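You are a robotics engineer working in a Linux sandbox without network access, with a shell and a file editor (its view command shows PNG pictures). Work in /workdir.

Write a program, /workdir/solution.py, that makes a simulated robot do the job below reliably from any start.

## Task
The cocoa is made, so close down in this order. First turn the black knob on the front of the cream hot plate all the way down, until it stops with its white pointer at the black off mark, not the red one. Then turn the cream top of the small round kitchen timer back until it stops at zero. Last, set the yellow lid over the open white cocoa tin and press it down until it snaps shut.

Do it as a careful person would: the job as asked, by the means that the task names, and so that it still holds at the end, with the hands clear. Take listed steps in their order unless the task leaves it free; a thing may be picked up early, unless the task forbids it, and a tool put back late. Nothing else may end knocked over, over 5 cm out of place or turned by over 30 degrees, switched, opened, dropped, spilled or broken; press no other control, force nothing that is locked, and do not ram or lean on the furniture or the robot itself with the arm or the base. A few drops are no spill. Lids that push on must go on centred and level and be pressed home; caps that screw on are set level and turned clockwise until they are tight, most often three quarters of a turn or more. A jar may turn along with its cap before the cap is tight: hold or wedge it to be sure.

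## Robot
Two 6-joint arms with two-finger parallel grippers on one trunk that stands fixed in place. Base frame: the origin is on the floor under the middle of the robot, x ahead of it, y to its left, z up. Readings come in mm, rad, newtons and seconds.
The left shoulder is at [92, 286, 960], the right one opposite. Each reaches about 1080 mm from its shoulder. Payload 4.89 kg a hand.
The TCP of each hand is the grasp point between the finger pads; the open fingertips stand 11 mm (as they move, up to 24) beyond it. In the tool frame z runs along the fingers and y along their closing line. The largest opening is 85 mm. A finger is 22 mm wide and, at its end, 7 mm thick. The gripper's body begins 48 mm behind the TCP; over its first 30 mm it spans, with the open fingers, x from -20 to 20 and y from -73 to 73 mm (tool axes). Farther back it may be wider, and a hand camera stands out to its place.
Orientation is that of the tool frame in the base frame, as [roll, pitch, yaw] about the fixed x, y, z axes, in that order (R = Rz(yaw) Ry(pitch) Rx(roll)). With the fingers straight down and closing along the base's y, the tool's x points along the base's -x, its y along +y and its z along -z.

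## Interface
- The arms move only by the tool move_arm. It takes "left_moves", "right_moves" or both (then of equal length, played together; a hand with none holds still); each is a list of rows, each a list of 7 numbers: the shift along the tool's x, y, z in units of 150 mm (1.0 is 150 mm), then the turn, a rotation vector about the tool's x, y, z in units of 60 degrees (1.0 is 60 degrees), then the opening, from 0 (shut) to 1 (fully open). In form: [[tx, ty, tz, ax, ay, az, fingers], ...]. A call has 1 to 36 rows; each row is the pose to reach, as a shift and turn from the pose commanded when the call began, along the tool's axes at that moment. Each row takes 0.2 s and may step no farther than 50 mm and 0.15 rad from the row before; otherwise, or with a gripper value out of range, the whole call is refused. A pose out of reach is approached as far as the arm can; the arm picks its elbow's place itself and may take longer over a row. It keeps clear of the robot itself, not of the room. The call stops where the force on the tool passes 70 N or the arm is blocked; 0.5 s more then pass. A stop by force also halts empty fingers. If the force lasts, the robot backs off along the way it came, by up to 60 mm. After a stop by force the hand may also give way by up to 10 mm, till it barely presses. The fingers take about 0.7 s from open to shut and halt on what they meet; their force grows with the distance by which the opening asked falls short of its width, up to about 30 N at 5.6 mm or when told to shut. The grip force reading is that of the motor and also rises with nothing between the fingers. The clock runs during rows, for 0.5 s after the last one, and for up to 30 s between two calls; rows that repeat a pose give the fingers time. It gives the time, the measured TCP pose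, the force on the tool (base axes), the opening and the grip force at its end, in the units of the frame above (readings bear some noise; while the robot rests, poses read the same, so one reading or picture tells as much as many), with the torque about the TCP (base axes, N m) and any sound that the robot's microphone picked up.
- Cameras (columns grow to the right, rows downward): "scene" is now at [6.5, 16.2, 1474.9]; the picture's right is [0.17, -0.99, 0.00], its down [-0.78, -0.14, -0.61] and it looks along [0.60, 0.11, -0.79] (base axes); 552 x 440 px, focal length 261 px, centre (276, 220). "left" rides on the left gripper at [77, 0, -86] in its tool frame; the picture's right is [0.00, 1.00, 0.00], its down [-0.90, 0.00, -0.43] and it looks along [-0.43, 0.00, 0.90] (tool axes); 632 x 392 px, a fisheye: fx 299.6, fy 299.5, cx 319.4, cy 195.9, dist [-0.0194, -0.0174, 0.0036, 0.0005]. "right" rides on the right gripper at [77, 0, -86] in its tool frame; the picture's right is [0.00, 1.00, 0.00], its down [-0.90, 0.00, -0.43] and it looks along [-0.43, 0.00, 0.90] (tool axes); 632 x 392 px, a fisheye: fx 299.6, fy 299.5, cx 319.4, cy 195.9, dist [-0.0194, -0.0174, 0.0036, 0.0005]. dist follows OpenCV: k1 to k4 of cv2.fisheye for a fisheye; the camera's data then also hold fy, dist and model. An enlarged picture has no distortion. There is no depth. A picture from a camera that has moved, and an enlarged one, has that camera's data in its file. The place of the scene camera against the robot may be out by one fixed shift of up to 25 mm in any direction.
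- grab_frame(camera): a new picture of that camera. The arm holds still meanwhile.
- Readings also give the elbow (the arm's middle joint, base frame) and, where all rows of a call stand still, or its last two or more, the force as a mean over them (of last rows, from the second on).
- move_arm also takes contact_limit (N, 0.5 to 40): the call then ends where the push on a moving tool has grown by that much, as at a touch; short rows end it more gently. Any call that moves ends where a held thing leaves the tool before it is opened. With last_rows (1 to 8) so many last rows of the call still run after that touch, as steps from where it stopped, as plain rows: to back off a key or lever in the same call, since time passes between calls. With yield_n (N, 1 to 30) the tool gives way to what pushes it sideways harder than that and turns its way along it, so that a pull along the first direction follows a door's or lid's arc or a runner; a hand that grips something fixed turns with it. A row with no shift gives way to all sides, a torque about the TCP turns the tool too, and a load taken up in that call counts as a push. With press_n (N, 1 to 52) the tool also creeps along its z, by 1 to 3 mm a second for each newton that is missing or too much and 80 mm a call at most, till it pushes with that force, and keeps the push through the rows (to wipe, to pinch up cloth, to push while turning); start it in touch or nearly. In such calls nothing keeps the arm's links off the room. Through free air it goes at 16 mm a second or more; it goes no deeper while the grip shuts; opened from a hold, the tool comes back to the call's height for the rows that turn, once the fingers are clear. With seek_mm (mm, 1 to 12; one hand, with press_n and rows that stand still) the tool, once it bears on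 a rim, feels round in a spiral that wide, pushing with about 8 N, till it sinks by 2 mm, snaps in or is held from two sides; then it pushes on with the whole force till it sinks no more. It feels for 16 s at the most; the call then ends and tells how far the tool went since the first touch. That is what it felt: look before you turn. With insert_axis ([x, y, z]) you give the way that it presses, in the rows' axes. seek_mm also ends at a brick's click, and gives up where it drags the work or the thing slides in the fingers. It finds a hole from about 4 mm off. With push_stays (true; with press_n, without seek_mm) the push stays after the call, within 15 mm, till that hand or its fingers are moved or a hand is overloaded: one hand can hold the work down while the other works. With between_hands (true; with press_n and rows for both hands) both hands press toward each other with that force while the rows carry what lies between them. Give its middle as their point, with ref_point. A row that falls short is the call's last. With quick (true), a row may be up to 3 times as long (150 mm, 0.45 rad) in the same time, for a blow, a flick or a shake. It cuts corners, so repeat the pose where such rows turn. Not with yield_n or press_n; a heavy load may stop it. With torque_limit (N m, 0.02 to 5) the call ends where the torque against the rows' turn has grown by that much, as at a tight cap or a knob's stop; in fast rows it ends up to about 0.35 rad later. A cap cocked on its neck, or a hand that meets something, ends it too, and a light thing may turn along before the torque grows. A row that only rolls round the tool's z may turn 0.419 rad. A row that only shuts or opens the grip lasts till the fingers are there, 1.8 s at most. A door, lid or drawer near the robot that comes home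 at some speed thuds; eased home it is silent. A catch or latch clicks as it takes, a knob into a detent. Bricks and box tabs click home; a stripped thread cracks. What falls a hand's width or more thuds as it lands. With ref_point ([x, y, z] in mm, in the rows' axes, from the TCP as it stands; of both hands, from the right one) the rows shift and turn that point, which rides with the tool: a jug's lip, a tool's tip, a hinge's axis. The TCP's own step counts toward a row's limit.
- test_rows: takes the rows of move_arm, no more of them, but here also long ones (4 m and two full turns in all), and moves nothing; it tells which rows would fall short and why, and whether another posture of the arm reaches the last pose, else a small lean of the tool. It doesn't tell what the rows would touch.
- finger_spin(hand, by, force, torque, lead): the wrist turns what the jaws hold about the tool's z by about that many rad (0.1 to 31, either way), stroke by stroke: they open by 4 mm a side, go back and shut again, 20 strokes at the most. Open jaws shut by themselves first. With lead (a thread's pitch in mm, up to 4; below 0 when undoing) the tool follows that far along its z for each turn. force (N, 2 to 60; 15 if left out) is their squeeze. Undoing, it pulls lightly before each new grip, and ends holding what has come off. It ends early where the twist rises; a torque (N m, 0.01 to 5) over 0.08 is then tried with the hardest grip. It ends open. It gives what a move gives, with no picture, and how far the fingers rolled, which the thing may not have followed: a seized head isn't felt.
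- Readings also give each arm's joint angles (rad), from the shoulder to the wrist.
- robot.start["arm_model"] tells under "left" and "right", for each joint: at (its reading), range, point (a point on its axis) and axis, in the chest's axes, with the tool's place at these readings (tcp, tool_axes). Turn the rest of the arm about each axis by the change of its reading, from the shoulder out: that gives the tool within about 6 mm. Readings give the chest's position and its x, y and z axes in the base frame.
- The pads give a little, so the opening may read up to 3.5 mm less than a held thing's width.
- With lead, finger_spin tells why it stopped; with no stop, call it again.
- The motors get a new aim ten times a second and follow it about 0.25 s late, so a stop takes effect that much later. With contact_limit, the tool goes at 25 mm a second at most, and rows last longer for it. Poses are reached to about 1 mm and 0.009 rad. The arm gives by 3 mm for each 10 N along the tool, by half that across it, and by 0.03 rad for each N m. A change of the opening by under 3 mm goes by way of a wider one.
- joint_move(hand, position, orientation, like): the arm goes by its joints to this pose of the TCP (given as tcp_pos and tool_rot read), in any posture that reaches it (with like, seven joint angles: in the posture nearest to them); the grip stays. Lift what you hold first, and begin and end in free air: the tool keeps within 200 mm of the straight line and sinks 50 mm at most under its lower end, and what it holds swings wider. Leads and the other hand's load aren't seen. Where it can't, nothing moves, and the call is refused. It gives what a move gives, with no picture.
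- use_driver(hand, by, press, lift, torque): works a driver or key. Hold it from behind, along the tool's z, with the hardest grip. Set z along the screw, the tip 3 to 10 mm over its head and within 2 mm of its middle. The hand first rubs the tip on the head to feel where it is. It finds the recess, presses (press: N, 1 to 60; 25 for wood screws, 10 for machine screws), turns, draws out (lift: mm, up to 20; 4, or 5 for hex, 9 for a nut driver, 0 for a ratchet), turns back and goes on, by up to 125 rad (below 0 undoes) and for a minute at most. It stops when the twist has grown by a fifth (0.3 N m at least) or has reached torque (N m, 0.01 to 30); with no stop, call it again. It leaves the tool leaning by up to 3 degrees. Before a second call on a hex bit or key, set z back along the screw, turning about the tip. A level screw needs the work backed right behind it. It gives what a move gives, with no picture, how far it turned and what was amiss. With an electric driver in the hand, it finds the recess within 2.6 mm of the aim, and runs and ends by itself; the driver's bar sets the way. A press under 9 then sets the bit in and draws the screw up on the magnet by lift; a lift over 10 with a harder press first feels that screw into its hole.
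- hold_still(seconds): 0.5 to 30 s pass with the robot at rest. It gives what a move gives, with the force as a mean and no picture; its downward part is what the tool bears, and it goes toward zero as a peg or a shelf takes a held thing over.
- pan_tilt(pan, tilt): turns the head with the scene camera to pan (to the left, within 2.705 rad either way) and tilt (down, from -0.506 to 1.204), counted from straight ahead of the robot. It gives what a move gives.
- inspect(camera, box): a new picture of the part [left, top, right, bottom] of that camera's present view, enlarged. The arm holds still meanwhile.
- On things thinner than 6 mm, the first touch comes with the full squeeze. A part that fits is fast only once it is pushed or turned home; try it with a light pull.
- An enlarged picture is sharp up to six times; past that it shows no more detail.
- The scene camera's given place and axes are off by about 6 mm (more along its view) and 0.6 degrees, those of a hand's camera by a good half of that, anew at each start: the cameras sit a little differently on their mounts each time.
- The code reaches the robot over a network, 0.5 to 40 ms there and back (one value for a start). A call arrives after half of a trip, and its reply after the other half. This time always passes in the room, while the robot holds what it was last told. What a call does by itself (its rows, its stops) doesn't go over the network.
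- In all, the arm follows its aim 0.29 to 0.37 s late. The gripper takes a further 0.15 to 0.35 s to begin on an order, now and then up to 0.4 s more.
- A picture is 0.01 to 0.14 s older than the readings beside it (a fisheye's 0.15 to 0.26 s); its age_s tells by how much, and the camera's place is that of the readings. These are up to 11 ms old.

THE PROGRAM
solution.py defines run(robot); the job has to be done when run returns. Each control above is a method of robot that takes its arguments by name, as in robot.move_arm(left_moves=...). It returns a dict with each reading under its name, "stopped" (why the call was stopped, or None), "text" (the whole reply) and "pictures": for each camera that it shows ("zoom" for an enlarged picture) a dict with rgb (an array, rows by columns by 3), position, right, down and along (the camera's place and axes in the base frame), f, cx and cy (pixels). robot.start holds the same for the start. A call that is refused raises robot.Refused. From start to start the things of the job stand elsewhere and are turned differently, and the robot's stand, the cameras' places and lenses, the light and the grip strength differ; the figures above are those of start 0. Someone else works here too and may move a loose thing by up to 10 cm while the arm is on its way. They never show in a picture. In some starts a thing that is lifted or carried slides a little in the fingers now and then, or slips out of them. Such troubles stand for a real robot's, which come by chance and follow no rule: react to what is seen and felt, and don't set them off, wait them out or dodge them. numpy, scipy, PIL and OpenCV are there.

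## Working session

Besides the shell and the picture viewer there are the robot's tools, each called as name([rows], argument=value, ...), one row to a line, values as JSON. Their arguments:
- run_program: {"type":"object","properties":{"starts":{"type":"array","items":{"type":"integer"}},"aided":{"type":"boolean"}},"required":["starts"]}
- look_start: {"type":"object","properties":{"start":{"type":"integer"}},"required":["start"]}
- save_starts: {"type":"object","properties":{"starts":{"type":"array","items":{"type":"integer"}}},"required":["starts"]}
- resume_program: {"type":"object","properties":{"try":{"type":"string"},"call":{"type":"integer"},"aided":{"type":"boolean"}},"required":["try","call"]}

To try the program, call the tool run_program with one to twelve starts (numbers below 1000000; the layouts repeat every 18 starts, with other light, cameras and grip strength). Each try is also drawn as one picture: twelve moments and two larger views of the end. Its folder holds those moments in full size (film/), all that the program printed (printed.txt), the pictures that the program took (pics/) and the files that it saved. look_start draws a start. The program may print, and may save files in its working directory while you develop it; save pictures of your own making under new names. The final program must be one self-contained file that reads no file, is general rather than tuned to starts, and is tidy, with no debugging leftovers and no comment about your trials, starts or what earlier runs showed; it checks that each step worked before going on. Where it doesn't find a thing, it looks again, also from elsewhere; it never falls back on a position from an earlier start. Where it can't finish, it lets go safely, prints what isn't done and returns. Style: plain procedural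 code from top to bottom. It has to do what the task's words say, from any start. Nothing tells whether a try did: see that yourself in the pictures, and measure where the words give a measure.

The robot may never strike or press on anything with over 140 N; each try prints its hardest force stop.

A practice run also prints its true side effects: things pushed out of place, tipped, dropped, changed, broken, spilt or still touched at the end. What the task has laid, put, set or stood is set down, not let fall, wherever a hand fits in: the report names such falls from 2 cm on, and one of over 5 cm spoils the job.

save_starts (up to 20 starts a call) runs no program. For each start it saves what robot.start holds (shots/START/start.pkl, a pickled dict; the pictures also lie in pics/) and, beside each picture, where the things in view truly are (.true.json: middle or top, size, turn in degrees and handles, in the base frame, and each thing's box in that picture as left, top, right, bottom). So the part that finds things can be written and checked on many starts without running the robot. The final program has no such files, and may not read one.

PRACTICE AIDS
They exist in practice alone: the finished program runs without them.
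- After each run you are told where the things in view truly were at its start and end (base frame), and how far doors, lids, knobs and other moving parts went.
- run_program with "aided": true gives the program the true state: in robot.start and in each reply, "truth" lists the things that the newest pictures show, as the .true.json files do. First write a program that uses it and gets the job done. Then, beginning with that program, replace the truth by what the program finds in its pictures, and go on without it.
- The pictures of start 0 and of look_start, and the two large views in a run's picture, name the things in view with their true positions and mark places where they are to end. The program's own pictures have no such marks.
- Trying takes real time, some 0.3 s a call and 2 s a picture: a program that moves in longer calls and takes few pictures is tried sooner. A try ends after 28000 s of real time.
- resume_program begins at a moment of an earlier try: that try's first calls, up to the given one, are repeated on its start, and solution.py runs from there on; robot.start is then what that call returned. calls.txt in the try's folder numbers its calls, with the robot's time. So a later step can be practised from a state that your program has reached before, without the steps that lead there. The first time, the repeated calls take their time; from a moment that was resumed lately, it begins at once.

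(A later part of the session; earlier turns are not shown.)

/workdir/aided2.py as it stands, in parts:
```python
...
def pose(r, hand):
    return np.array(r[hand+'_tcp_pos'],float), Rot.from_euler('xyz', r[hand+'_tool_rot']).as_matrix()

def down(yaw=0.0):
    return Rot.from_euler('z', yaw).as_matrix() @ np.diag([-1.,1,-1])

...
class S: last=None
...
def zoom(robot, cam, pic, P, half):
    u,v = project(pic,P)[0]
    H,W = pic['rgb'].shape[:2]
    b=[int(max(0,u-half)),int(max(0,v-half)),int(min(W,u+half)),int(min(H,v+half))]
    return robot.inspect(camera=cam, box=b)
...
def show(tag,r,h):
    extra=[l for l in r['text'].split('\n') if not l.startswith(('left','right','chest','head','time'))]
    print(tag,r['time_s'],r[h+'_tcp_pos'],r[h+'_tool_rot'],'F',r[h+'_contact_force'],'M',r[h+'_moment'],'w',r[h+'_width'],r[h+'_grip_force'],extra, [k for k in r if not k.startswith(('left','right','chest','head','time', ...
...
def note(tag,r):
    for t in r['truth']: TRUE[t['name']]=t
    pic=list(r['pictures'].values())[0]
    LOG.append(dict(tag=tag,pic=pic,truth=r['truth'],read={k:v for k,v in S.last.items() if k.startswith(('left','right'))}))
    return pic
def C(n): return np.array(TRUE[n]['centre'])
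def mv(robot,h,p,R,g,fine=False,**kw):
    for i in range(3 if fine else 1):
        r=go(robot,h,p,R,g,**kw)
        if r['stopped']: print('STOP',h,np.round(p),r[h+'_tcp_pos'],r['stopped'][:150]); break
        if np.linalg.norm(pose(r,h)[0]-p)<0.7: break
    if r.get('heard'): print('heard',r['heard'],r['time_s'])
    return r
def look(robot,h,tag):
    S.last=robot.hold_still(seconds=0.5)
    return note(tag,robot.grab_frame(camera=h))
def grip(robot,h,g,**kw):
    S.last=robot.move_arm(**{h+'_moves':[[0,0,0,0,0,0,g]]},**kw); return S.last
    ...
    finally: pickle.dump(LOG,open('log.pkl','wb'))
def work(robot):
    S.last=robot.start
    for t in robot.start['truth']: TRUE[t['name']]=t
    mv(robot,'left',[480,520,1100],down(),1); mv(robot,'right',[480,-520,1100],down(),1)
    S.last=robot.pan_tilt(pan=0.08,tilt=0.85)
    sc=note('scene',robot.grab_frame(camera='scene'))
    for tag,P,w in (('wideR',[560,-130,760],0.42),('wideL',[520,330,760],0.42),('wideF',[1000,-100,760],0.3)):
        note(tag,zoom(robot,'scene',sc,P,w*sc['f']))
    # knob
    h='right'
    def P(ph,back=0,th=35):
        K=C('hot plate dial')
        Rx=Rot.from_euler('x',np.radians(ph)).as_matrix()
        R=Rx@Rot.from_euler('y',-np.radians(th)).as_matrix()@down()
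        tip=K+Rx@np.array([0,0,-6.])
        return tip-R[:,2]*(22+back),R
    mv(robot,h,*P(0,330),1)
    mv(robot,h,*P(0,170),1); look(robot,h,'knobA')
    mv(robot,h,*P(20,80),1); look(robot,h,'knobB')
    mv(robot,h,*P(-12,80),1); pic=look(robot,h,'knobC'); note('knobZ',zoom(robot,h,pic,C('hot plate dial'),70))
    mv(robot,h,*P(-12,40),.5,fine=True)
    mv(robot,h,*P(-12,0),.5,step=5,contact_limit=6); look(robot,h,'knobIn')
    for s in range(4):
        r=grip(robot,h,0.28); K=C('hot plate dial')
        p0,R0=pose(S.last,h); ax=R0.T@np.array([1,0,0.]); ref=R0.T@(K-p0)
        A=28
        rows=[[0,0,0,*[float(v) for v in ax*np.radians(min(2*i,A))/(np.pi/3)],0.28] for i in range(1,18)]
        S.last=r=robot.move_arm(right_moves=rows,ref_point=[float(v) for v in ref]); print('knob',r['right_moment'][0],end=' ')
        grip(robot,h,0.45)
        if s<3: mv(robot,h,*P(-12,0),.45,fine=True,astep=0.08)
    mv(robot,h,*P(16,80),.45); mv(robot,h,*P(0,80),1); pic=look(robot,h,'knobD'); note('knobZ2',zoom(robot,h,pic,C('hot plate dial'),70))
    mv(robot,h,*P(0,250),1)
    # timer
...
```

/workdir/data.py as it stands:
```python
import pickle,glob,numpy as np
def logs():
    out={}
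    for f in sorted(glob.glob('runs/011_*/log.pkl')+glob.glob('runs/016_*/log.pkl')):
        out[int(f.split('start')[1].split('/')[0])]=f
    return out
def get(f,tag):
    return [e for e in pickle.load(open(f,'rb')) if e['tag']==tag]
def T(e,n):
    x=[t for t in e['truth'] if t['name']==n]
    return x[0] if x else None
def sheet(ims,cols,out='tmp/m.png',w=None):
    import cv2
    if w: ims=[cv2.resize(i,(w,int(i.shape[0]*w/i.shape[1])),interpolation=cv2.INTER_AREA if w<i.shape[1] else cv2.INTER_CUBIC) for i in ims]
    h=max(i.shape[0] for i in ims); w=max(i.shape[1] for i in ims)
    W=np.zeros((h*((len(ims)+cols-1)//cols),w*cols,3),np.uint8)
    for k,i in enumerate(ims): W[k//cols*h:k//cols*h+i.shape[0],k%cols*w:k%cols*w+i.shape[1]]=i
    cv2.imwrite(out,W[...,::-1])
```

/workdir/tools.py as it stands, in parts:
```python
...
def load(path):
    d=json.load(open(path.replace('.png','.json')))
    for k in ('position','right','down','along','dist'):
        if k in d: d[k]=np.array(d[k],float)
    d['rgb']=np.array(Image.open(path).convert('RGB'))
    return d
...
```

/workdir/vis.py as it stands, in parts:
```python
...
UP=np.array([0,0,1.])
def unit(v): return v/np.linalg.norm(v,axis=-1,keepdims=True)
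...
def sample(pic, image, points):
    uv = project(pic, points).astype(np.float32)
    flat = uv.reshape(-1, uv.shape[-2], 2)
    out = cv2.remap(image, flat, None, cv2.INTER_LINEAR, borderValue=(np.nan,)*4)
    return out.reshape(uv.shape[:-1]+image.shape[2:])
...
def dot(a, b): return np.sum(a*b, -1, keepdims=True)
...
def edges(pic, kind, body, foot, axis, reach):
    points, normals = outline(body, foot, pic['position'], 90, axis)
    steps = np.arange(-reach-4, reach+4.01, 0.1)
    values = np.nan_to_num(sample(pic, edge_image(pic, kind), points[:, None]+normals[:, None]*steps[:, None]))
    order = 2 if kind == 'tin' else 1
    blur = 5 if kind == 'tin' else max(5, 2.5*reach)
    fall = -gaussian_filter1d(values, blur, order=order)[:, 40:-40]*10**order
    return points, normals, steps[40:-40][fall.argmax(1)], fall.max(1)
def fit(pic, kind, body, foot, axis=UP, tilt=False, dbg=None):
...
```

```bash
cd /workdir && cat >> vis.py <<'E'
def axes(pic): return np.array([pic['right'], pic['down'], pic['along']]).T
def remounted(pic, error):
    turned = axes(pic)@Rotation.from_rotvec(error[3:]).as_matrix()
    return dict(pic, position=pic['position']+axes(pic)@error[:3], right=turned[:, 0], down=turned[:, 1], along=turned[:, 2])
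def calibrate(views, height, sd=1.0, full=False):
    """views: (picture, point)"""
    def misses(x):
        out = [x[:6]/[2.5, 2.5, 4, .005, .005, .005]]
        for pic, point in views:
            true = remounted(pic, x[:6])
            ray = axes(true)@axes(pic).T@(point-pic['position'])
            miss = true['position']+ray-[x[6], x[7], height]
            depth = dot(miss, unit(ray))*unit(ray)
            out.append((miss-depth)/0.25+depth/sd)
        return np.concatenate(out)
    r = least_squares(misses, np.r_[np.zeros(6), views[-1][1][:2]], x_scale=[1, 1, 1, .005, .005, .005, 1, 1])
    return r.x[:6], r.x[6:], np.abs(r.fun[6:]).max()
E
cat > c4.py <<'E'
from vis import *
import pickle,time,sys
np.set_printoptions(precision=1,suppress=True,linewidth=220)
D=pickle.load(open('tmp/D.pkl','rb'))
B=dict(lid=[(41,1),(40.5,14),(39,17.5)],timer=[(31,34),(31,42),(30.3,48),(27.5,55),(20,62)],tin=[(38.3,126)])
NM=dict(lid=('lid',9),timer=('dial',48),tin=('cocoa tin',63))
def true(e,k): return np.array(e['true'][NM[k][0]]['centre'])-[0,0,NM[k][1]]
ALL=[];CAL={}
for s,d in D.items():
    V=[(d[t]['pic'],fit(d[t]['pic'],'tin',B['tin'],true(d[t],'tin'))[0]+UP*126) for t in ('tinA','tinB','held2')]
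    err,xy,w=calibrate(V,866); CAL[s]=err
    print(s,err[:3],np.degrees(err[3:])*10,'tin',xy-true(d['tinA'],'tin')[:2],'%.1f'%w,end=' | ')
    row=[]
    for t in ('lidA','lidB','lidC','lidD','held2'):
        p=remounted(d[t]['pic'],err); c=true(d[t],'lid'); f,a,q=fit(p,'lid',B['lid'],c)
        v=unit(c+UP*12-p['position']); r=unit(np.cross(v,UP)); u=np.cross(r,v)
        row.append([(f-c)@r,(f-c)@u,(f-c)@v]); print(np.array(row[-1]),end='')
    print(); ALL.append(row)
print(np.mean(ALL,0).ravel()); print(np.std(ALL,0).ravel())
pickle.dump(CAL,open('tmp/calL.pkl','wb'))
E
python c4.py
```

```text
11 [ 3.2 -0.5  5.3] [ 0.2  1.7 -0.5] tin [0.2 1.2] 0.6 | [ 1.   1.2 -1.5][-0.2 -0.4 -5.1][-1.7  1.  -4.5][-1.   0.9 -1.7][-0.9  1.2 -0.4]
15 [-0.9  0.8 -3.2] [-0.6 -0.  -0.9] tin [0.6 1.3] 0.4 | [ 1.6  0.5 -3.1][-0.8 -0.7 -6.9][-1.3  1.9 -6.5][-1.4  1.6 -2.5][-2.   0.6 -1.7]
3 [-1.7 -0.5  2.7] [ 0.1 -0.5 -0.7] tin [ 1.  -0.3] 0.3 | [ 0.9  2.1 -5.9][-0.7  1.1 -7.1][-0.5  0.8 -3.5][-2.7  1.9  7.1][-1.7 -0.2 -0.6]
20 [-0.6 -0.7  0.7] [ 0.2  0.5 -1.8] tin [0.8 0.4] 0.6 | [ 0.5  1.  -2.4][-0.9  0.3 -6.9][-0.8  2.1 -4.9][-0.5  1.7 -1.9][-0.5  1.1 -1. ]
22 [-1.2  0.3  4.1] [ 0.1 -0.6  0.3] tin [-0.6  0.4] 0.4 | [ 0.7  1.7 -1.5][ 0.4  0.2 -5.6][-0.4  1.2 -3.9][-0.4  0.5 -2.1][-0.6  0.2 -1.1]
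23 [ 1.8 -0.9 -7.3] [ 0.6  1.1 -0.6] tin [-0.1 -0.8] 0.5 | [ 0.3  0.5 -5.5][ 0.6  0.9 -5. ][ 0.9  0.5 -0.8][-0.2 -0.3 -2.7][-0.5 -0.7 -1.2]
24 [1.9 3.6 4.1] [-1.5  0.7  0.3] tin [-0.9 -0. ] 0.2 | [ 0.7  2.1 -2.1][ 1.2  0.4 -5.8][ 0.2  0.5 -6.4][-0.4  0.  -2.8][-0.5 -0.1 -1.8]
25 [-0.6  2.6  2. ] [-1.   0.1 -0.9] tin [-0.9 -0.6] 0.6 | [-0.9  2.2 -1.1][ 1.1  1.3 -3.9][ 0.9  0.  -5.5][ 0.2  0.4 -2.2][-0.3  0.5 -1.7]
26 [ 3.7 -0.8  5.2] [ 0.6  2.  -0.8] tin [-0.1  0.8] 0.3 | [ 1.6  1.5 -2. ][ 0.3  0.3 -5.4][-0.4  1.5 -5. ][-0.8  0.8 -2.6][-1.4  0.9 -1.4]
27 [ 2.8  0.4 -0.7] [-0.6  2.5 -2.6] tin [0.9 0.2] 1.0 | [-0.1  0.8 -1.8][-0.8  0.2 -5.6][-0.7  1.4 -6.5][-0.3  1.9 -2.1][ 0.3  1.8 -0.5]
28 [2.7 1.  1.2] [-0.5  1.9 -1.5] tin [0.4 1. ] 0.5 | [ 0.9  0.3 -1.6][-0.6 -0.8 -5.1][-1.4  1.4 -4.7][-1.   1.1 -2.1][-1.1  1.2 -1. ]
30 [ 4.1  1.3 -0.2] [-0.4  1.1  1.8] tin [-0.8 -0.4] 0.5 | [-0.3  3.1 -0.9][ 0.7  1.3 -3.7][ 0.2  1.1 -3.8][ 0.5  0.2 -2.2][ 0.8 -0.8 -1.9]
31 [ 2.  -2.  -6.2] [0.9 0.7 0.4] tin [0.4 0.6] 0.4 | [-0.7  0.1 -7.6][-0.7  1.5 -6.6][1.3 2.1 0.3][0.7 3.3 5.6][ 0.9  0.6 -0.9]
32 [-0.5  0.3 -0.5] [-0.2 -0.3  0.1] tin [0.5 0.9] 0.4 | [ 1.4  0.8 -1.7][-0.1 -0.5 -5.5][-0.7  1.6 -5. ][-1.5  1.5 -1.6][-1.4  1.6 -0.5]
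34 [ 1.1 -1.4 -0.3] [0.4 0.5 0. ] tin [-0.4  0.8] 0.2 | [ 0.7  2.4 -1.8][ 0.4  0.3 -5.5][-0.9  1.4 -5. ][-1.1  0.5 -2.5][-1.   0.1 -2.3]
[ 0.5  1.4 -2.7  0.   0.4 -5.6 -0.4  1.2 -4.4 -0.7  1.1 -1.1 -0.7  0.5 -1.2]
[0.7 0.9 1.9 0.7 0.7 1.  0.8 0.6 1.9 0.8 0.9 2.9 0.8 0.8 0.6]
```

```bash
cd /workdir && python - <<'E'
from vis import *
from data import *
D=pickle.load(open('tmp/D.pkl','rb'))
ims=[]
for s in (20,22,26,31):
    for tag in ('timIn','knobZ','knobZ2'):
        im=D[s][tag]['pic']['rgb']
        if tag=='timIn': im=cv2.resize(im[120:340,210:430],(632,632),interpolation=cv2.INTER_CUBIC)
        ims.append(im)
sheet(ims,6,w=320)
E
```

```text
(no output)
```

View /workdir/tmp/m.png

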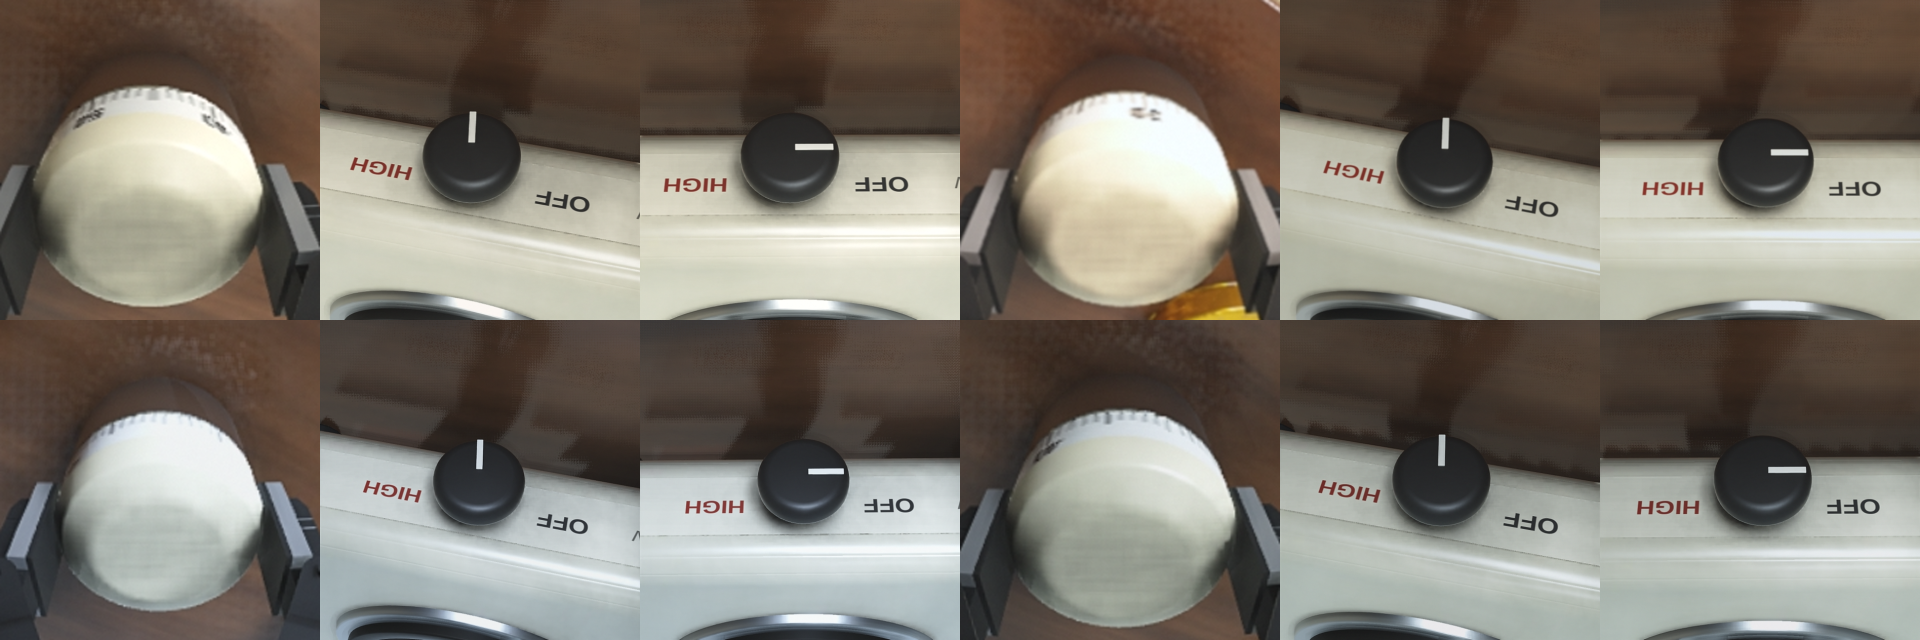

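```bash
cd /workdir && cat > c5.py <<'E'
from vis import *
import pickle,time,sys
np.set_printoptions(precision=1,suppress=True,linewidth=220)
D=pickle.load(open('tmp/D.pkl','rb'))
body=np.array([(32,34),(32,40),(31.5,46),(30,51),(27,56),(22,60),(17,62.)])
TAGS=('timA','timB','timC')
def true(e): return np.array(e['true']['dial']['centre'])-[0,0,48]
for it in range(4):
    acc=[[] for _ in body]; CAL={}; rep=[]
    for s,d in D.items():
        V=[(d[t]['pic'],fit(d[t]['pic'],'timer',body,true(d[t]))[0]+UP*45) for t in TAGS]
        err,xy,w=calibrate(V,785,sd=1.5); CAL[s]=err; rep.append([*err[:3],*np.degrees(err[3:])*10,*(xy-true(d['timA'])[:2]),w])
        for t in TAGS:
            e2=err.copy(); e2[2]-=np.mean(M[:,2]) if it else 0
            p=remounted(d[t]['pic'],e2)
            P,N,o,st=edges(p,'timer',body,np.r_[xy,740],UP,2)
            k=np.abs(P[:,2:]-740-body[:,1]).argmin(1)
            for a,b in zip(k,o): acc[a].append(b)
    M=np.array(rep); print(M.mean(0),M.std(0)); 
    body[:,0]+=[np.median(a) if len(a)>20 else 0 for a in acc]; print(body.T,[len(a) for a in acc])
print(M)
pickle.dump(CAL,open('tmp/calR.pkl','wb'))
E
python c5.py
```

```text
[ 0.6 -1.3  3.7  0.7  1.   0.3 -0.3  0.2  0.5] [1.2 1.6 5.6 1.  0.9 0.4 0.4 0.5 0.2]
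[[32.  31.7 31.8 30.1 26.8 22.  17. ]
 [34.  40.  46.  51.  56.  60.  62. ]] [1513, 288, 716, 1203, 330, 0, 0]
[ 0.6 -1.5  3.3  0.   0.9  0.3 -0.3  0.2  0.5] [1.2 1.6 5.6 1.  0.9 0.4 0.4 0.5 0.2]
[[32.7 31.7 32.4 30.5 27.7 22.  17. ]
 [34.  40.  46.  51.  56.  60.  62. ]] [1600, 0, 1041, 1133, 276, 0, 0]
[ 0.5 -1.8  0.1 -1.   0.9  0.3 -0.3  0.1  0.7] [1.2 1.7 5.7 1.1 0.9 0.4 0.4 0.5 0.2]
[[33.2 31.7 32.9 30.7 28.6 22.  17. ]
 [34.  40.  46.  51.  56.  60.  62. ]] [1618, 0, 1152, 857, 423, 0, 0]
[ 0.5 -2.1 -2.8 -2.3  0.9  0.3 -0.3  0.   1.1] [1.2 1.7 5.8 1.  0.9 0.4 0.4 0.5 0.3]
[[33.  31.7 33.  30.7 28.5 22.  17. ]
 [34.  40.  46.  51.  56.  60.  62. ]] [1614, 0, 1324, 0, 1112, 0, 0]
[[  0.5  -4.8  -1.   -3.3  -0.3  -0.3  -0.5   0.7   1.6]
 [  1.5   0.5 -13.1  -2.4   0.6  -0.   -0.2   0.9   1.1]
 [  1.7  -4.6  -3.6  -0.1   1.7   0.6   0.6  -0.    0.8]
 [  2.9  -1.4   2.7  -2.8   2.3   0.4  -0.1   0.4   1. ]
 [ -1.5  -3.   -0.9  -1.9   0.1   0.4  -0.9  -0.4   0.8]
 [  1.7  -2.5  -6.5  -2.7   1.1   0.2   0.5  -0.3   1.4]
 [ -1.2  -2.7  -5.   -3.2  -0.1   0.1  -0.7  -0.6   1.4]
 [  0.2  -1.5  -4.3  -1.5   1.3   0.5  -0.1  -1.1   0.7]
 [  0.   -2.4 -13.6  -2.1   1.1   0.4  -0.6   0.4   1.4]
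 [  0.8  -0.6  -7.9  -2.9   2.4   0.8  -0.1   0.4   1.1]
 [  1.5  -2.3   9.8  -1.7   0.3  -0.   -0.2   0.5   0.8]
 [ -1.4  -4.   -0.4  -0.    2.4   1.3  -0.4  -0.7   0.9]
 [ -0.2  -2.6  -0.   -3.4   0.8   0.4  -0.4   0.2   1.2]
 [  1.2  -0.5   1.7  -2.9   0.5   0.1  -0.6   0.4   0.9]
 [ -0.3   1.5  -0.5  -3.   -0.    0.1  -0.9  -0.2   0.8]]
```

```bash
cd /workdir && cat > c5.py <<'E'
from vis import *
import pickle,time,sys
np.set_printoptions(precision=1,suppress=True,linewidth=220)
D=pickle.load(open('tmp/D.pkl','rb'))
body=np.array([(32.2,34),(32,46),(30.2,51),(27,56),(20,62.)])
TAGS=('timA','timB','timC')
def true(e): return np.array(e['true']['dial']['centre'])-[0,0,48]
CAL={}; rep=[]
for s,d in D.items():
    V=[(d[t]['pic'],fit(d[t]['pic'],'timer',body,true(d[t]))[0]+UP*45) for t in TAGS]
    err,xy,w=calibrate(V,785,sd=1.5); CAL[s]=err; rep.append([*err[:3],*np.degrees(err[3:])*10,*(xy-true(d['timA'])[:2]),w])
M=np.array(rep); print(M.mean(0),M.std(0))
pickle.dump(CAL,open('tmp/calR.pkl','wb'))
ax=np.array([-1.,0,0])
for kb in ([(14.8,2),(14.8,10),(13,13)],[(14.8,0),(14.8,9),(12.5,13)],[(14.8,4),(14.8,10),(13,13)]):
  print(kb)
  for tag in ('knobA','knobB','knobC','knobZ','knobZ2'):
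    R=[];O=[]
    for s,d in D.items():
        p=remounted(d[tag]['pic'],CAL[s]); c=np.array(d[tag]['true']['hot plate dial']['centre']); dbg={}
        f,a,q=fit(p,'knob',kb,c,ax,dbg=dbg)
        m=f+ax*7; v=unit(m-p['position']); onz=m+v*(772-m[2])/v[2]-ax*7
        R.append([*(onz-c)[:2],(f-c)@v,q*100]); O.append(dbg['offsets'])
    R=np.array(R); print(tag,R.mean(0),R.std(0),R[:,3].min().round(),np.median(O,0)[::5])
E
python c5.py
```

```text
[ 0.5 -1.6  2.4 -0.4  1.   0.3 -0.3  0.1  0.5] [1.2 1.6 5.6 1.  0.9 0.4 0.4 0.5 0.1]
[(14.8, 2), (14.8, 10), (13, 13)]
knobA [ 1.6 -0.2 36.2 68.4] [0.7 0.6 3.4 4.8] 60.0 [ 0.4  0.1 -0.1 -0.5 -0.9 -1.5  0.4 -0.1  0.1  0.1 -0.  -0.3 -0.4  1.5  1.4 -0.4 -0.2  0.1]
knobB [ 1.  -0.1 26.3 88.2] [0.5 0.6 1.8 4. ] 80.0 [ 0.5  0.1 -0.1 -0.1 -0.4 -0.4 -1.  -0.   0.4  0.5  0.3 -0.1 -0.2 -0.2 -0.3 -0.2 -0.   0.4]
knobC [ 0.8 -0.2 25.7 89.4] [0.4 0.5 2.  3.1] 82.0 [ 0.3  0.1 -0.1 -0.2  1.2 -0.4 -0.1 -0.2 -0.   0.3  0.4 -0.  -0.1 -0.1 -0.2 -0.2 -0.   0.2]
knobZ [ 2.5  0.1 20.4 75.5] [0.8 0.5 3.4 3.6] 69.0 [ 0.3 -0.   0.1 -0.  -0.2 -0.2 -0.  -0.  -0.   0.1 -0.9  0.5  0.2 -0.  -0.5 -1.4 -1.  -0.6]
knobZ2 [ 2.7  0.5 18.1 72.8] [0.6 0.7 3.  3.1] 67.0 [ 0.3  0.3  0.1  0.1 -0.2 -0.2 -0.  -0.1 -0.  -0.  -1.3  0.6  0.3 -0.  -0.6 -1.5 -1.1 -0.6]
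[(14.8, 0), (14.8, 9), (12.5, 13)]
knobA [ 0.3 -0.2 38.5 60.1] [0.7 0.6 3.5 4.9] 51.0 [ 0.6  0.2 -0.1 -0.8 -1.4  1.5 -0.1 -0.1  0.1  0.3  0.1 -0.3 -0.5  1.4  1.3 -0.5 -0.2  0.2]
knobB [-0.2 -0.1 28.  77.9] [0.5 0.6 1.8 4.9] 70.0 [ 0.6  0.2 -0.1 -0.2 -0.6 -0.7 -1.5 -0.   0.4  0.7  0.4 -0.  -0.2 -0.3 -0.3 -0.2  0.1  0.5]
knobC [-0.5 -0.2 27.3 82.1] [0.4 0.5 2.2 3.7] 74.0 [ 0.5  0.2 -0.1 -0.3  1.1 -0.6 -0.4 -0.2 -0.   0.4  0.5  0.1 -0.1 -0.2 -0.3 -0.2 -0.   0.3]
knobZ [ 1.7  0.1 19.7 72.1] [0.5 0.5 1.8 3.6] 61.0 [ 0.4  0.1  0.1 -0.  -0.4 -0.4 -0.  -0.   0.1  0.2 -0.9  0.6  0.1 -0.1 -0.1 -1.5 -1.1 -0.6]
knobZ2 [ 1.7  0.4 18.5 72.7] [0.5 0.7 1.4 2.9] 67.0 [ 0.4  0.3  0.2  0.1 -0.2 -0.4 -0.1 -0.  -0.   0.1 -1.3  0.6  0.1 -0.1 -1.5 -1.5 -1.1 -0.5]
[(14.8, 4), (14.8, 10), (13, 13)]
knobA [ 2.5 -0.2 30.3 72.7] [0.7 0.6 3.5 4.1] 66.0 [ 0.1  0.1 -0.  -0.4 -0.3 -1.5  0.3  0.2  0.1 -0.1 -0.  -0.2 -0.1  1.5  1.5 -0.1 -0.2 -0.1]
knobB [ 1.9 -0.1 21.7 95.1] [0.5 0.5 1.7 2.6] 88.0 [ 0.2 -0.  -0.1  0.1 -0.2 -0.3 -0.4 -0.   0.2  0.2  0.2 -0.1 -0.2 -0.1 -0.1 -0.1 -0.   0.2]
knobC [ 1.6 -0.2 21.4 92.3] [0.4 0.5 2.1 2.8] 84.0 [ 0.1 -0.1 -0.1 -0.1  1.2 -0.2  0.1 -0.2 -0.1  0.1  0.2 -0.  -0.  -0.  -0.1 -0.1 -0.1  0.1]
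knobZ [ 2.7  0.2 19.  82. ] [0.6 0.5 2.9 5.4] 71.0 [ 0.4 -0.  -0.  -0.  -0.3 -0.4 -0.  -0.   0.1  0.2 -0.1 -0.5  1.4  1.4 -0.2 -0.1 -0.1 -0. ]
knobZ2 [ 2.7  0.5 18.1 81.3] [0.9 0.7 2.8 5.5] 71.0 [ 0.4  0.2 -0.  -0.  -0.2 -0.3 -0.1 -0.   0.1  0.2 -0.4  1.5  1.5  1.4 -0.2 -0.2 -0.1 -0. ]
```

```bash
cd /workdir && python - <<'E'
s=open('aided2.py').read()
s=s[:s.index('def work(robot):')]+'''def work(robot):
    S.last=robot.start
    for t in robot.start['truth']: TRUE[t['name']]=t
    h='right'
    T=C('dial')
    mv(robot,h,[T[0],T[1],1000],down(0.9),1)
    def orbit(tag,yaws):
        for yaw in yaws:
            R=down(yaw); mv(robot,h,np.array([T[0],T[1],870])+R[:,0]*45,R,1); pic=look(robot,h,tag)
            note(tag+'Z',zoom(robot,h,pic,T-[0,0,10],60))
    orbit('pre',(1.9,-0.2,-2.3))
    yaw=-0.9
    mv(robot,h,[T[0],T[1],835],down(yaw),1,fine=True)
    mv(robot,h,[T[0],T[1],797],down(yaw),1,step=5,contact_limit=6)
    r=grip(robot,h,0); y0=TRUE['kitchen timer']['yaw']; show('grip',r,h)
    S.last=r=robot.hold_still(seconds=1); show('hold',r,h)
    F=12
    S.last=r=robot.move_arm(right_moves=[[0,0,0,0,0,0,0.]]*6,press_n=F); show('press',r,h)
    for k in range(9):
        S.last=r=robot.move_arm(right_moves=[[0,0,0,0,0,-3/60*min(i,4),0.] for i in range(1,9)],press_n=F)
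        pic=note('turn',robot.grab_frame(camera=h))
        print(k,r['right_tcp_pos'],round(np.degrees(r['right_tool_rot'][2]),1),r['right_contact_force'],r['right_moment'],r['right_width'],TRUE['dial']['now'],TRUE['kitchen timer']['yaw']-y0,C('dial'),r.get('heard'))
    grip(robot,h,1); p,R=pose(S.last,h); mv(robot,h,[p[0],p[1],900],R,1)
    orbit('post',(1.9,-0.2,-2.3))
'''
open('solution.py','w').write(s)
E
```

```text
(no output)
```

run_program(starts=[28,23], aided=true)

```text
start 28: the program ran to its end; ended at 65 s after 51 calls; force stops 0; side effects: none; picture: runs/017_start28/film.png
truly, at the start (base frame, mm): hot plate dial middle [926.0, -210.0, 772.0], turned to -70.0 degrees (shut -170.0, open 0.0); dial middle [489.0, -300.0, 788.0], turned to 89.3 degrees (shut 0.0, open 355.0); cocoa tin middle [451.0, 234.0, 803.0], turned 133.0 degrees; steel measuring spoon middle [637.0, 117.0, 743.0], turned 75.0 degrees; kitchen timer middle [489.0, -300.0, 757.0], turned -166.0 degrees; frother whisk middle [625.0, -230.0, 753.0], turned to -0.0 degrees (shut 0.0, open 360.0); lid middle [470.0, -30.0, 749.0], turned -90.0 degrees; trivet middle [800.0, -265.0, 747.0], turned -90.0 degrees; tall tumbler middle [810.0, 140.0, 798.0], turned -90.0 degrees; frother switch middle [625.0, -110.0, 769.0], slid to 0.0 (shut 0.0, open 8.0); teaspoon middle [695.0, 10.0, 747.0], turned -80.0 degrees; espresso cup middle [780.0, 30.0, 768.0], turned -120.0 degrees; battery milk frother middle [625.0, -99.0, 753.0], turned -90.0 degrees
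truly, at the end (base frame, mm): dial middle [491.0, -299.0, 788.0], turned to 0.0 degrees (shut 0.0, open 355.0); cocoa tin middle [451.0, 234.0, 803.0], turned 133.0 degrees; kitchen timer middle [491.0, -299.0, 757.0], turned -146.0 degrees; frother whisk middle [625.0, -230.0, 753.0], turned to -0.0 degrees (shut 0.0, open 360.0); frother switch middle [625.0, -110.0, 769.0], slid to 0.0 (shut 0.0, open 8.0); battery milk frother middle [625.0, -99.0, 753.0], turned -90.0 degrees; lid middle [470.0, -30.0, 749.0], turned -90.0 degrees; trivet middle [800.0, -265.0, 747.0], turned -90.0 degrees; teaspoon middle [695.0, 10.0, 747.0], turned -80.0 degrees; steel milk jug middle [810.0, -100.0, 795.0], turned -130.0 degrees; steel measuring spoon middle [637.0, 117.0, 743.0], turned 75.0 degrees; espresso cup middle [780.0, 30.0, 768.0], turned -120.0 degrees; tall tumbler middle [810.0, 140.0, 798.0], turned -90.0 degrees
truly, parts that move: hot plate dial turns from -170 (shut) to 0 (open) degrees: -70 at the start, -70 to -70 on the way, -70 at the end; dial turns from 0 (shut) to 355 (open) degrees: 89.3 at the start, -0 to 89.3 on the way, 0 at the end; frother whisk turns from 0 (shut) to 360 (open) degrees: -0 at the start, -0 to -0 on the way, -0 at the end; frother switch slides from 0 (shut) to 8 (open) mm: 0 at the start, 0 to 0 on the way, 0 at the end
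grip 24.1 [488.7, -299.3, 795.6] [3.138, 0.004, 2.248] F [0.7, -0.2, -0.1] M [0.0, 0.0, 0.0] w 62.0 19.5 [] 
hold 25.6 [488.7, -299.3, 795.6] [3.138, 0.004, 2.248] F [0.6, -0.3, -0.1] M [-0.05, 0.01, 0.02] w 62.0 19.9 [] 
press 27.5 [488.8, -299.3, 795.5] [3.138, 0.004, 2.248] F [-2.4, -0.5, 14.2] M [-0.04, 0.12, 0.02] w 62.0 20.1 [] 
0 [488.9, -299.3, 795.5] 140.8 [-2.2, 0.2, 13.7] [0.0, 0.12, -0.01] 62.0 74.7 0.0 [ 490. -300.  788.] None
1 [488.9, -299.5, 795.5] 152.7 [-2.8, -0.6, 10.4] [0.02, 0.09, -0.04] 62.0 62.9 0.0 [ 490. -300.  788.] None
2 [488.9, -299.6, 795.5] 164.5 [-3.4, -0.1, 10.8] [0.03, 0.06, -0.02] 62.0 51.1 0.0 [ 490. -300.  788.] None
3 [489.0, -299.7, 795.5] 176.7 [-3.2, -0.5, 11.3] [0.0, 0.09, 0.0] 62.0 39.0 0.0 [ 490. -300.  788.] None
4 [489.5, -299.7, 795.5] -171.5 [-2.2, -0.4, 10.8] [0.0, 0.07, -0.01] 62.0 27.2 0.0 [ 490. -300.  788.] None
5 [489.4, -299.8, 795.4] -159.2 [-0.4, -0.2, 13.2] [0.04, 0.06, 0.01] 62.0 15.1 0.0 [ 490. -300.  788.] None
6 [489.6, -299.8, 795.4] -147.5 [-0.6, -3.1, 13.0] [0.07, 0.07, 0.02] 62.0 3.4 0.0 [ 490. -299.  788.] None
7 [490.0, -299.6, 795.1] -135.6 [0.8, -0.2, 13.3] [0.05, 0.02, -0.11] 61.5 -0.0 8.0 [ 491. -299.  788.] None
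8 [490.6, -299.7, 794.8] -123.4 [-1.1, 0.0, 12.5] [-0.01, -0.02, -0.07] 61.5 -0.0 20.0 [ 491. -299.  788.] None

start 23: the program ran to its end; ended at 64 s after 52 calls; force stops 0; side effects: none; picture: runs/017_start23/film.png
truly, at the start (base frame, mm): hot plate dial middle [1026.0, -160.0, 772.0], turned to -70.0 degrees (shut -170.0, open 0.0); dial middle [720.0, -288.0, 788.0], turned to 89.2 degrees (shut 0.0, open 355.0); cocoa tin middle [512.0, 133.0, 803.0], turned -178.0 degrees; kitchen timer middle [720.0, -288.0, 757.0], turned -149.0 degrees; steel measuring spoon middle [737.0, 168.0, 743.0], turned 75.0 degrees; frother whisk middle [725.0, -180.0, 753.0], turned to -0.0 degrees (shut 0.0, open 360.0); lid middle [570.0, 20.0, 749.0], turned -90.0 degrees; tall tumbler middle [910.0, 190.0, 798.0], turned -90.0 degrees; frother switch middle [725.0, -60.0, 769.0], slid to 0.0 (shut 0.0, open 8.0); trivet middle [900.0, -215.0, 747.0], turned -90.0 degrees
truly, at the end (base frame, mm): hot plate dial middle [1026.0, -160.0, 772.0], turned to -70.0 degrees (shut -170.0, open 0.0); dial middle [721.0, -290.0, 788.0], turned to 0.0 degrees (shut 0.0, open 355.0); cocoa tin middle [512.0, 133.0, 803.0], turned -178.0 degrees; kitchen timer middle [721.0, -290.0, 757.0], turned -128.0 degrees; frother whisk middle [725.0, -180.0, 753.0], turned to -0.0 degrees (shut 0.0, open 360.0); trivet middle [900.0, -215.0, 747.0], turned -90.0 degrees; frother switch middle [725.0, -60.0, 769.0], slid to 0.0 (shut 0.0, open 8.0); battery milk frother middle [725.0, -49.0, 753.0], turned -90.0 degrees; steel milk jug middle [910.0, -50.0, 795.0], turned -130.0 degrees; teaspoon middle [795.0, 60.0, 747.0], turned -80.0 degrees; lid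 middle [570.0, 20.0, 749.0], turned -90.0 degrees; steel measuring spoon middle [737.0, 168.0, 743.0], turned 75.0 degrees; espresso cup middle [880.0, 80.0, 768.0], turned -120.0 degrees; electric hot plate middle [1140.0, -160.0, 772.0], turned -90.0 degrees; tall tumbler middle [910.0, 190.0, 798.0], turned -90.0 degrees
truly, parts that move: hot plate dial turns from -170 (shut) to 0 (open) degrees: -70 at the start, -70 to -70 on the way, -70 at the end; dial turns from 0 (shut) to 355 (open) degrees: 89.2 at the start, -0 to 89.2 on the way, 0 at the end; frother whisk turns from 0 (shut) to 360 (open) degrees: -0 at the start, -0 to -0 on the way, -0 at the end; frother switch slides from 0 (shut) to 8 (open) mm: 0 at the start, 0 to 0 on the way, 0 at the end
grip 24.3 [720.9, -289.6, 796.8] [-3.14, 0.0, 2.239] F [0.1, -0.3, 0.8] M [-0.01, 0.0, 0.03] w 61.5 43.0 [] 
hold 25.8 [720.9, -289.6, 796.8] [-3.14, 0.0, 2.239] F [-0.8, 0.5, 0.4] M [0.01, -0.01, 0.01] w 61.5 43.5 [] 
press 27.6 [721.1, -289.6, 796.7] [-3.14, 0.0, 2.239] F [-3.8, 0.5, 13.3] M [0.01, 0.13, -0.02] w 61.5 43.6 [] 
0 [721.4, -289.3, 796.7] 140.3 [-0.5, -0.5, 12.7] [-0.05, 0.12, 0.01] 61.5 74.9 0.0 [ 720. -288.  788.] None
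1 [721.6, -288.9, 796.7] 152.3 [-0.6, -1.1, 11.7] [0.0, 0.14, 0.01] 61.5 62.9 0.0 [ 720. -288.  788.] None
2 [721.7, -288.6, 796.7] 164.4 [0.4, 2.9, 12.7] [-0.04, 0.18, -0.02] 61.5 50.9 0.0 [ 720. -288.  788.] None
3 [721.7, -288.4, 796.7] 176.2 [0.3, 3.0, 12.1] [-0.04, 0.16, 0.0] 61.5 39.1 0.0 [ 720. -288.  788.] None
4 [721.9, -288.1, 796.5] -171.6 [-0.3, 2.3, 12.1] [-0.07, -0.07, -0.02] 61.5 27.0 0.0 [ 720. -289.  788.] None
5 [721.7, -287.8, 796.5] -159.8 [0.8, 2.8, 12.2] [0.0, 0.12, 0.0] 61.5 15.3 0.0 [ 720. -289.  788.] None
6 [721.6, -287.6, 796.5] -147.6 [-2.0, 4.4, 11.8] [0.23, 0.11, -0.01] 61.5 3.2 0.0 [ 720. -289.  788.] None
7 [722.4, -287.9, 796.5] -136.0 [1.1, 2.9, 12.3] [0.23, 0.13, -0.08] 61.5 -0.0 9.0 [ 721. -289.  788.] None
8 [722.4, -288.2, 796.4] -123.8 [0.3, 1.6, 11.2] [0.21, 0.18, -0.04] 61.5 -0.0 21.0 [ 721. -290.  788.] None
```

```bash
cd /workdir && cat > c6.py <<'E'
from vis import *
from data import *
ims=[];st=[]
for s in (28,23):
    E=pickle.load(open(f'runs/017_start{s}/log.pkl','rb'))
    for k in ('pre','post'):
        Z=[e for e in E if e['tag']==k+'Z']
        for e in Z:
            p=e['pic']; c=np.array(T(e,'dial')['centre'])-[0,0,48]
            body=np.array([(32.2,34),(32,46),(30.2,51),(27,56),(20,62.)])
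            f,a,q=fit(p,'timer',body,c)
            if s==28: ims.append(p['rgb'])
            az=np.arctan2(*(p['position']-f)[1::-1])
            a=az+np.radians(np.arange(-70,70,0.25)); z=np.arange(50,18,-0.2)
            P=f+31.5*np.stack([np.cos(a),np.sin(a),0*a],-1)[None]+UP*z[:,None,None]
            st.append(np.nan_to_num(sample(p,p['rgb'].astype(np.float32),P)).astype(np.uint8))
sheet(ims,6,'tmp/a.png',w=280); sheet(st,3,'tmp/b.png')
cv2.imwrite('tmp/m.png',np.vstack([cv2.imread('tmp/a.png'),cv2.imread('tmp/b.png')]))
E
python c6.py
```

```text
(no output)
```

View /workdir/tmp/m.png

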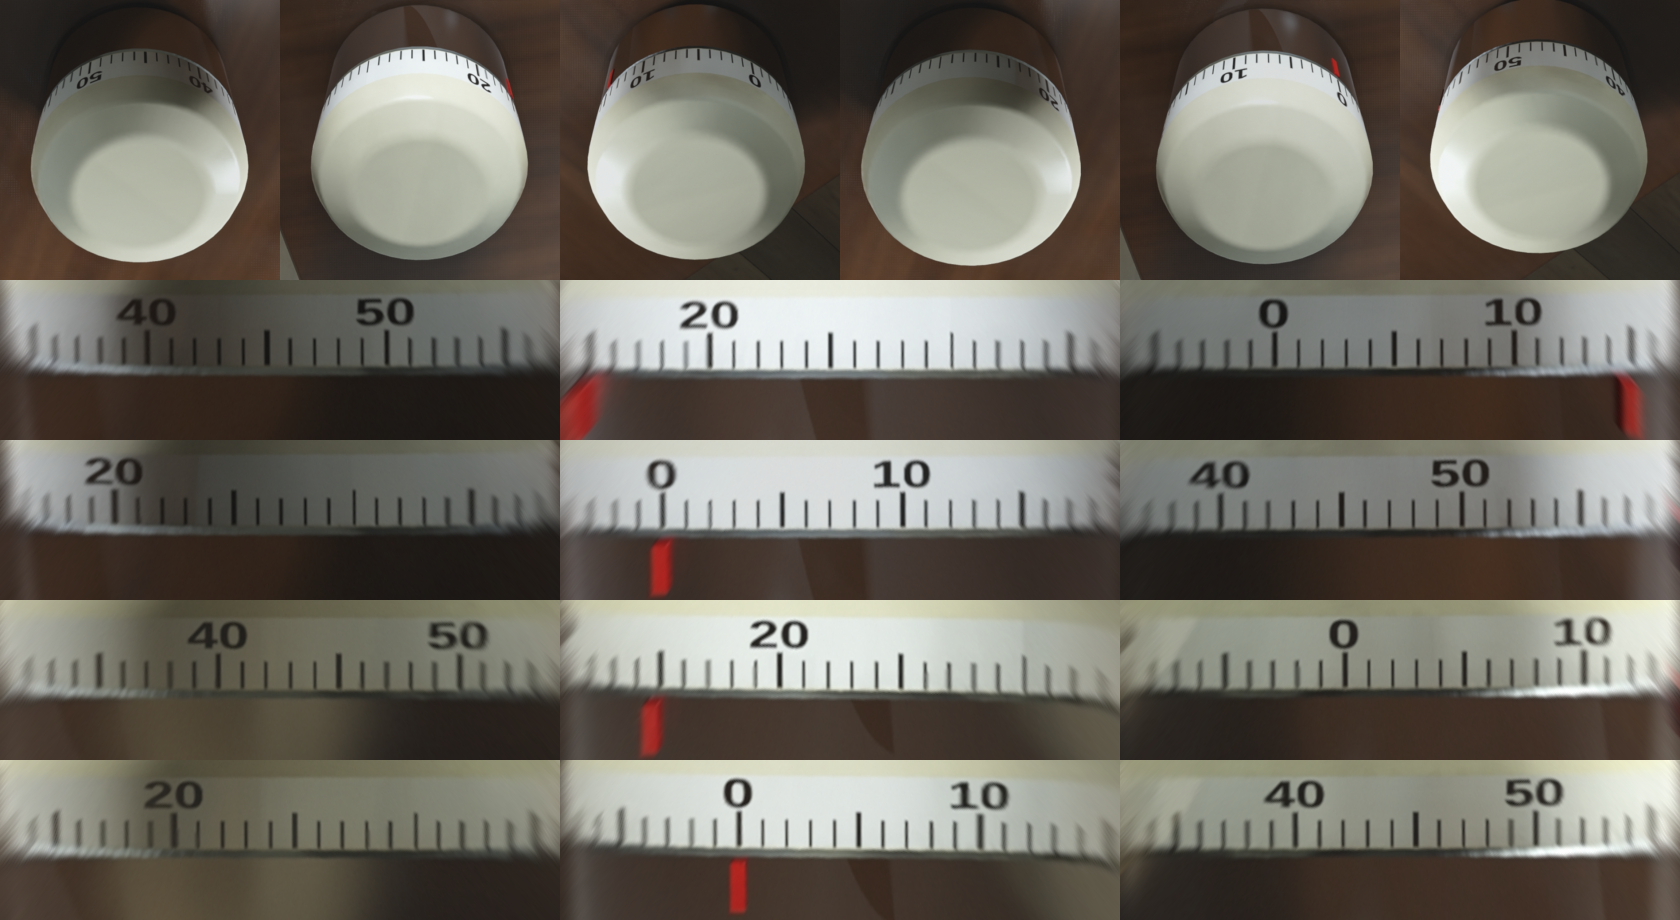

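```bash
cd /workdir && python - <<'E'
import pickle,numpy as np
D=pickle.load(open('tmp/D.pkl','rb'))
for t,h in (('timA','right'),('timB','right'),('tinA','left'),('tinB','left'),('lidA','left'),('lidC','left'),('knobC','right')):
    r=D[20][t]['read']; print(t,r[h+'_tcp_pos'],round((r[h+'_tool_rot'][2])%(2*np.pi)-np.pi,2),r[h+'_joint angles'])
s=pickle.load(open('shots/0/start.pkl','rb'))
print([j['range'] for j in s['arm_model']['left']['joints']] if 'joints' in s['arm_model']['left'] else s['arm_model']['left'])
for i in range(18):
    s=pickle.load(open(f'shots/{i}/start.pkl','rb')); print(s['left_tcp_pos'],s['right_tcp_pos'],s['left_tool_rot'][2],s['right_tool_rot'][2],s['pictures']['scene']['f'],end=' ; ' if i%2==0 else '\n')
print(s.keys())
E
cat runs/016_start24/printed.txt | cut -c1-400
```

```text
timA [491.5, -245.3, 902.2] 0.9 [0.093, 0.086, 0.0, 2.14, 2.218, 1.571, -0.806]
timB [492.3, -246.5, 899.0] -0.9 [0.086, 0.089, 0.0, 2.149, 2.236, 1.564, 0.981]
tinA [619.8, 238.9, 959.5] 0.5 [0.082, 0.281, 0.0, 1.73, 2.011, 1.569, 0.579]
tinB [620.3, 239.4, 960.8] -1.1 [0.08, 0.283, 0.0, 1.723, 2.004, 1.567, -1.016]
lidA [569.6, 19.5, 903.4] -3.0 [0.459, 0.473, 0.0, 1.613, 2.084, 1.574, -2.538]
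lidC [571.2, 19.9, 904.5] -0.0 [0.456, 0.469, 0.0, 1.614, 2.091, 1.571, 0.454]
knobC [967.7, -143.2, 849.0] 0.14 [0.232, 1.108, 0.0, 0.885, 2.567, 1.876, 0.077]
{'at': [-0.23038, 0.20909, 0.0, 1.55614, 1.76505, 1.5708, -0.23073], 'range': [[-2.96706, 2.96706], [-1.65806, 1.95477], [0.0, 0.0], [0.03491, 2.86234], [-1.15192, 4.76475], [-2.96706, 2.96706], [-3.05433, 3.05433]], 'point': [[60.0, 420.0, 0.0], [91.5, 285.6, 0.0], [91.5, 285.6, 0.0], [147.5, 433.3, 415.7], [522.0, 521.2, 340.0], [551.0, 397.5, 340.0], [648.3, 420.4, 240.0]], 'axis': [[0.0, 0.0, -1.0], [-0.2284, 0.9736, 0.0], [0.0, 0.0, 0.0], [-0.2284, 0.9736, 0.0], [0.2284, -0.9736, 0.0], [0.9736, 0.2284, -0.0001], [0.0001, 0.0001, 1.0]], 'slides': [False, False, False, False, False, False, False], 'tcp': [648.3, 420.3, 98.0], 'tool_axes': [[-1.0, 0.0002, 0.0001], [0.0002, 1.0, -0.0001], [-0.0001, -0.0001, -1.0]]}
[648.4, 420.2, 1058.0] [410.0, -567.2, 1150.7] -3.141 -3.142 261.3 ; [518.9, 389.1, 1011.2] [546.0, -125.6, 1094.7] 3.142 3.142 239.5
[565.1, 210.6, 1059.1] [654.7, -262.8, 1004.6] 3.142 3.141 238.5 ; [556.0, 70.9, 1045.5] [560.5, -352.2, 1049.4] -3.142 -3.142 208.8
[528.0, 188.7, 1014.7] [655.0, -241.3, 1050.7] 3.142 -3.141 211.1 ; [645.2, 264.3, 1049.9] [666.1, -409.2, 1007.8] 3.141 3.141 206.3
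[484.9, 281.2, 1078.1] [685.7, -240.8, 1030.7] 3.141 -3.142 248.8 ; [669.4, 234.0, 1026.2] [557.0, -206.6, 1053.6] -3.141 3.141 215.8
[701.9, 353.5, 1003.9] [524.1, -198.4, 1071.1] -3.141 3.142 229.8 ; [665.6, 253.5, 1025.2] [573.9, -280.3, 1100.7] 3.141 3.142 212.8
[630.1, 220.8, 1008.5] [516.1, -219.0, 1044.4] 3.141 -3.141 239.6 ; [570.8, 199.5, 1068.6] [522.0, -204.0, 1081.8] -3.142 -3.141 219.7
[531.6, 177.9, 1059.3] [546.2, -258.2, 1049.6] -3.142 3.142 276.8 ; [545.4, 130.0, 1079.9] [610.8, -282.1, 1033.1] 3.141 -3.141 227.3
[521.3, 205.9, 1057.5] [653.3, -300.6, 1060.7] 3.141 3.142 249.7 ; [475.2, 364.4, 1106.6] [417.7, -550.9, 1037.9] 3.141 -3.142 247.8
[525.2, 196.6, 1070.3] [646.4, -186.7, 1013.4] 3.142 3.141 280.1 ; [612.9, 201.0, 1061.1] [520.0, -292.9, 1104.2] -3.141 3.141 226.2
dict_keys(['stopped', 'text', 'time_s', 'left_tcp_pos', 'left_tool_rot', 'left_contact_force', 'left_moment', 'left_width', 'left_grip_force', 'left_joint angles', 'left_elbow', 'right_tcp_pos', 'right_tool_rot', 'right_contact_force', 'right_moment', 'right_width', 'right_grip_force', 'right_joint angles', 'right_elbow', 'chest position', 'chest axes', 'head pan, tilt', 'pictures', 'arm_model'])
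knob 0.0 knob -0.04 knob -0.03 knob -0.29 timer 61.3 39.5 turned 82.8 [ 0.9 -1.3  0. ] stopped in row 30 (r 0.8 3.0 None
lid grip 1 [470.4, 70.2, 754.7] 83.9 39.6
held1 [ 0. -1.  6.] 0 83.9; held2 [1. 0. 5.] 1 83.9; held3 [ 0. -0.  1.] 0 83.9; hook stopped in row 16 (left hand): the force on the tool changed
set [ 0. -1.  0.] 9 83.9; press [474.8, 447.1, 878.7] [-1.3, 1.3, 12.9] None
[476. 445. 870.] [473. 448. 803.] 17
```

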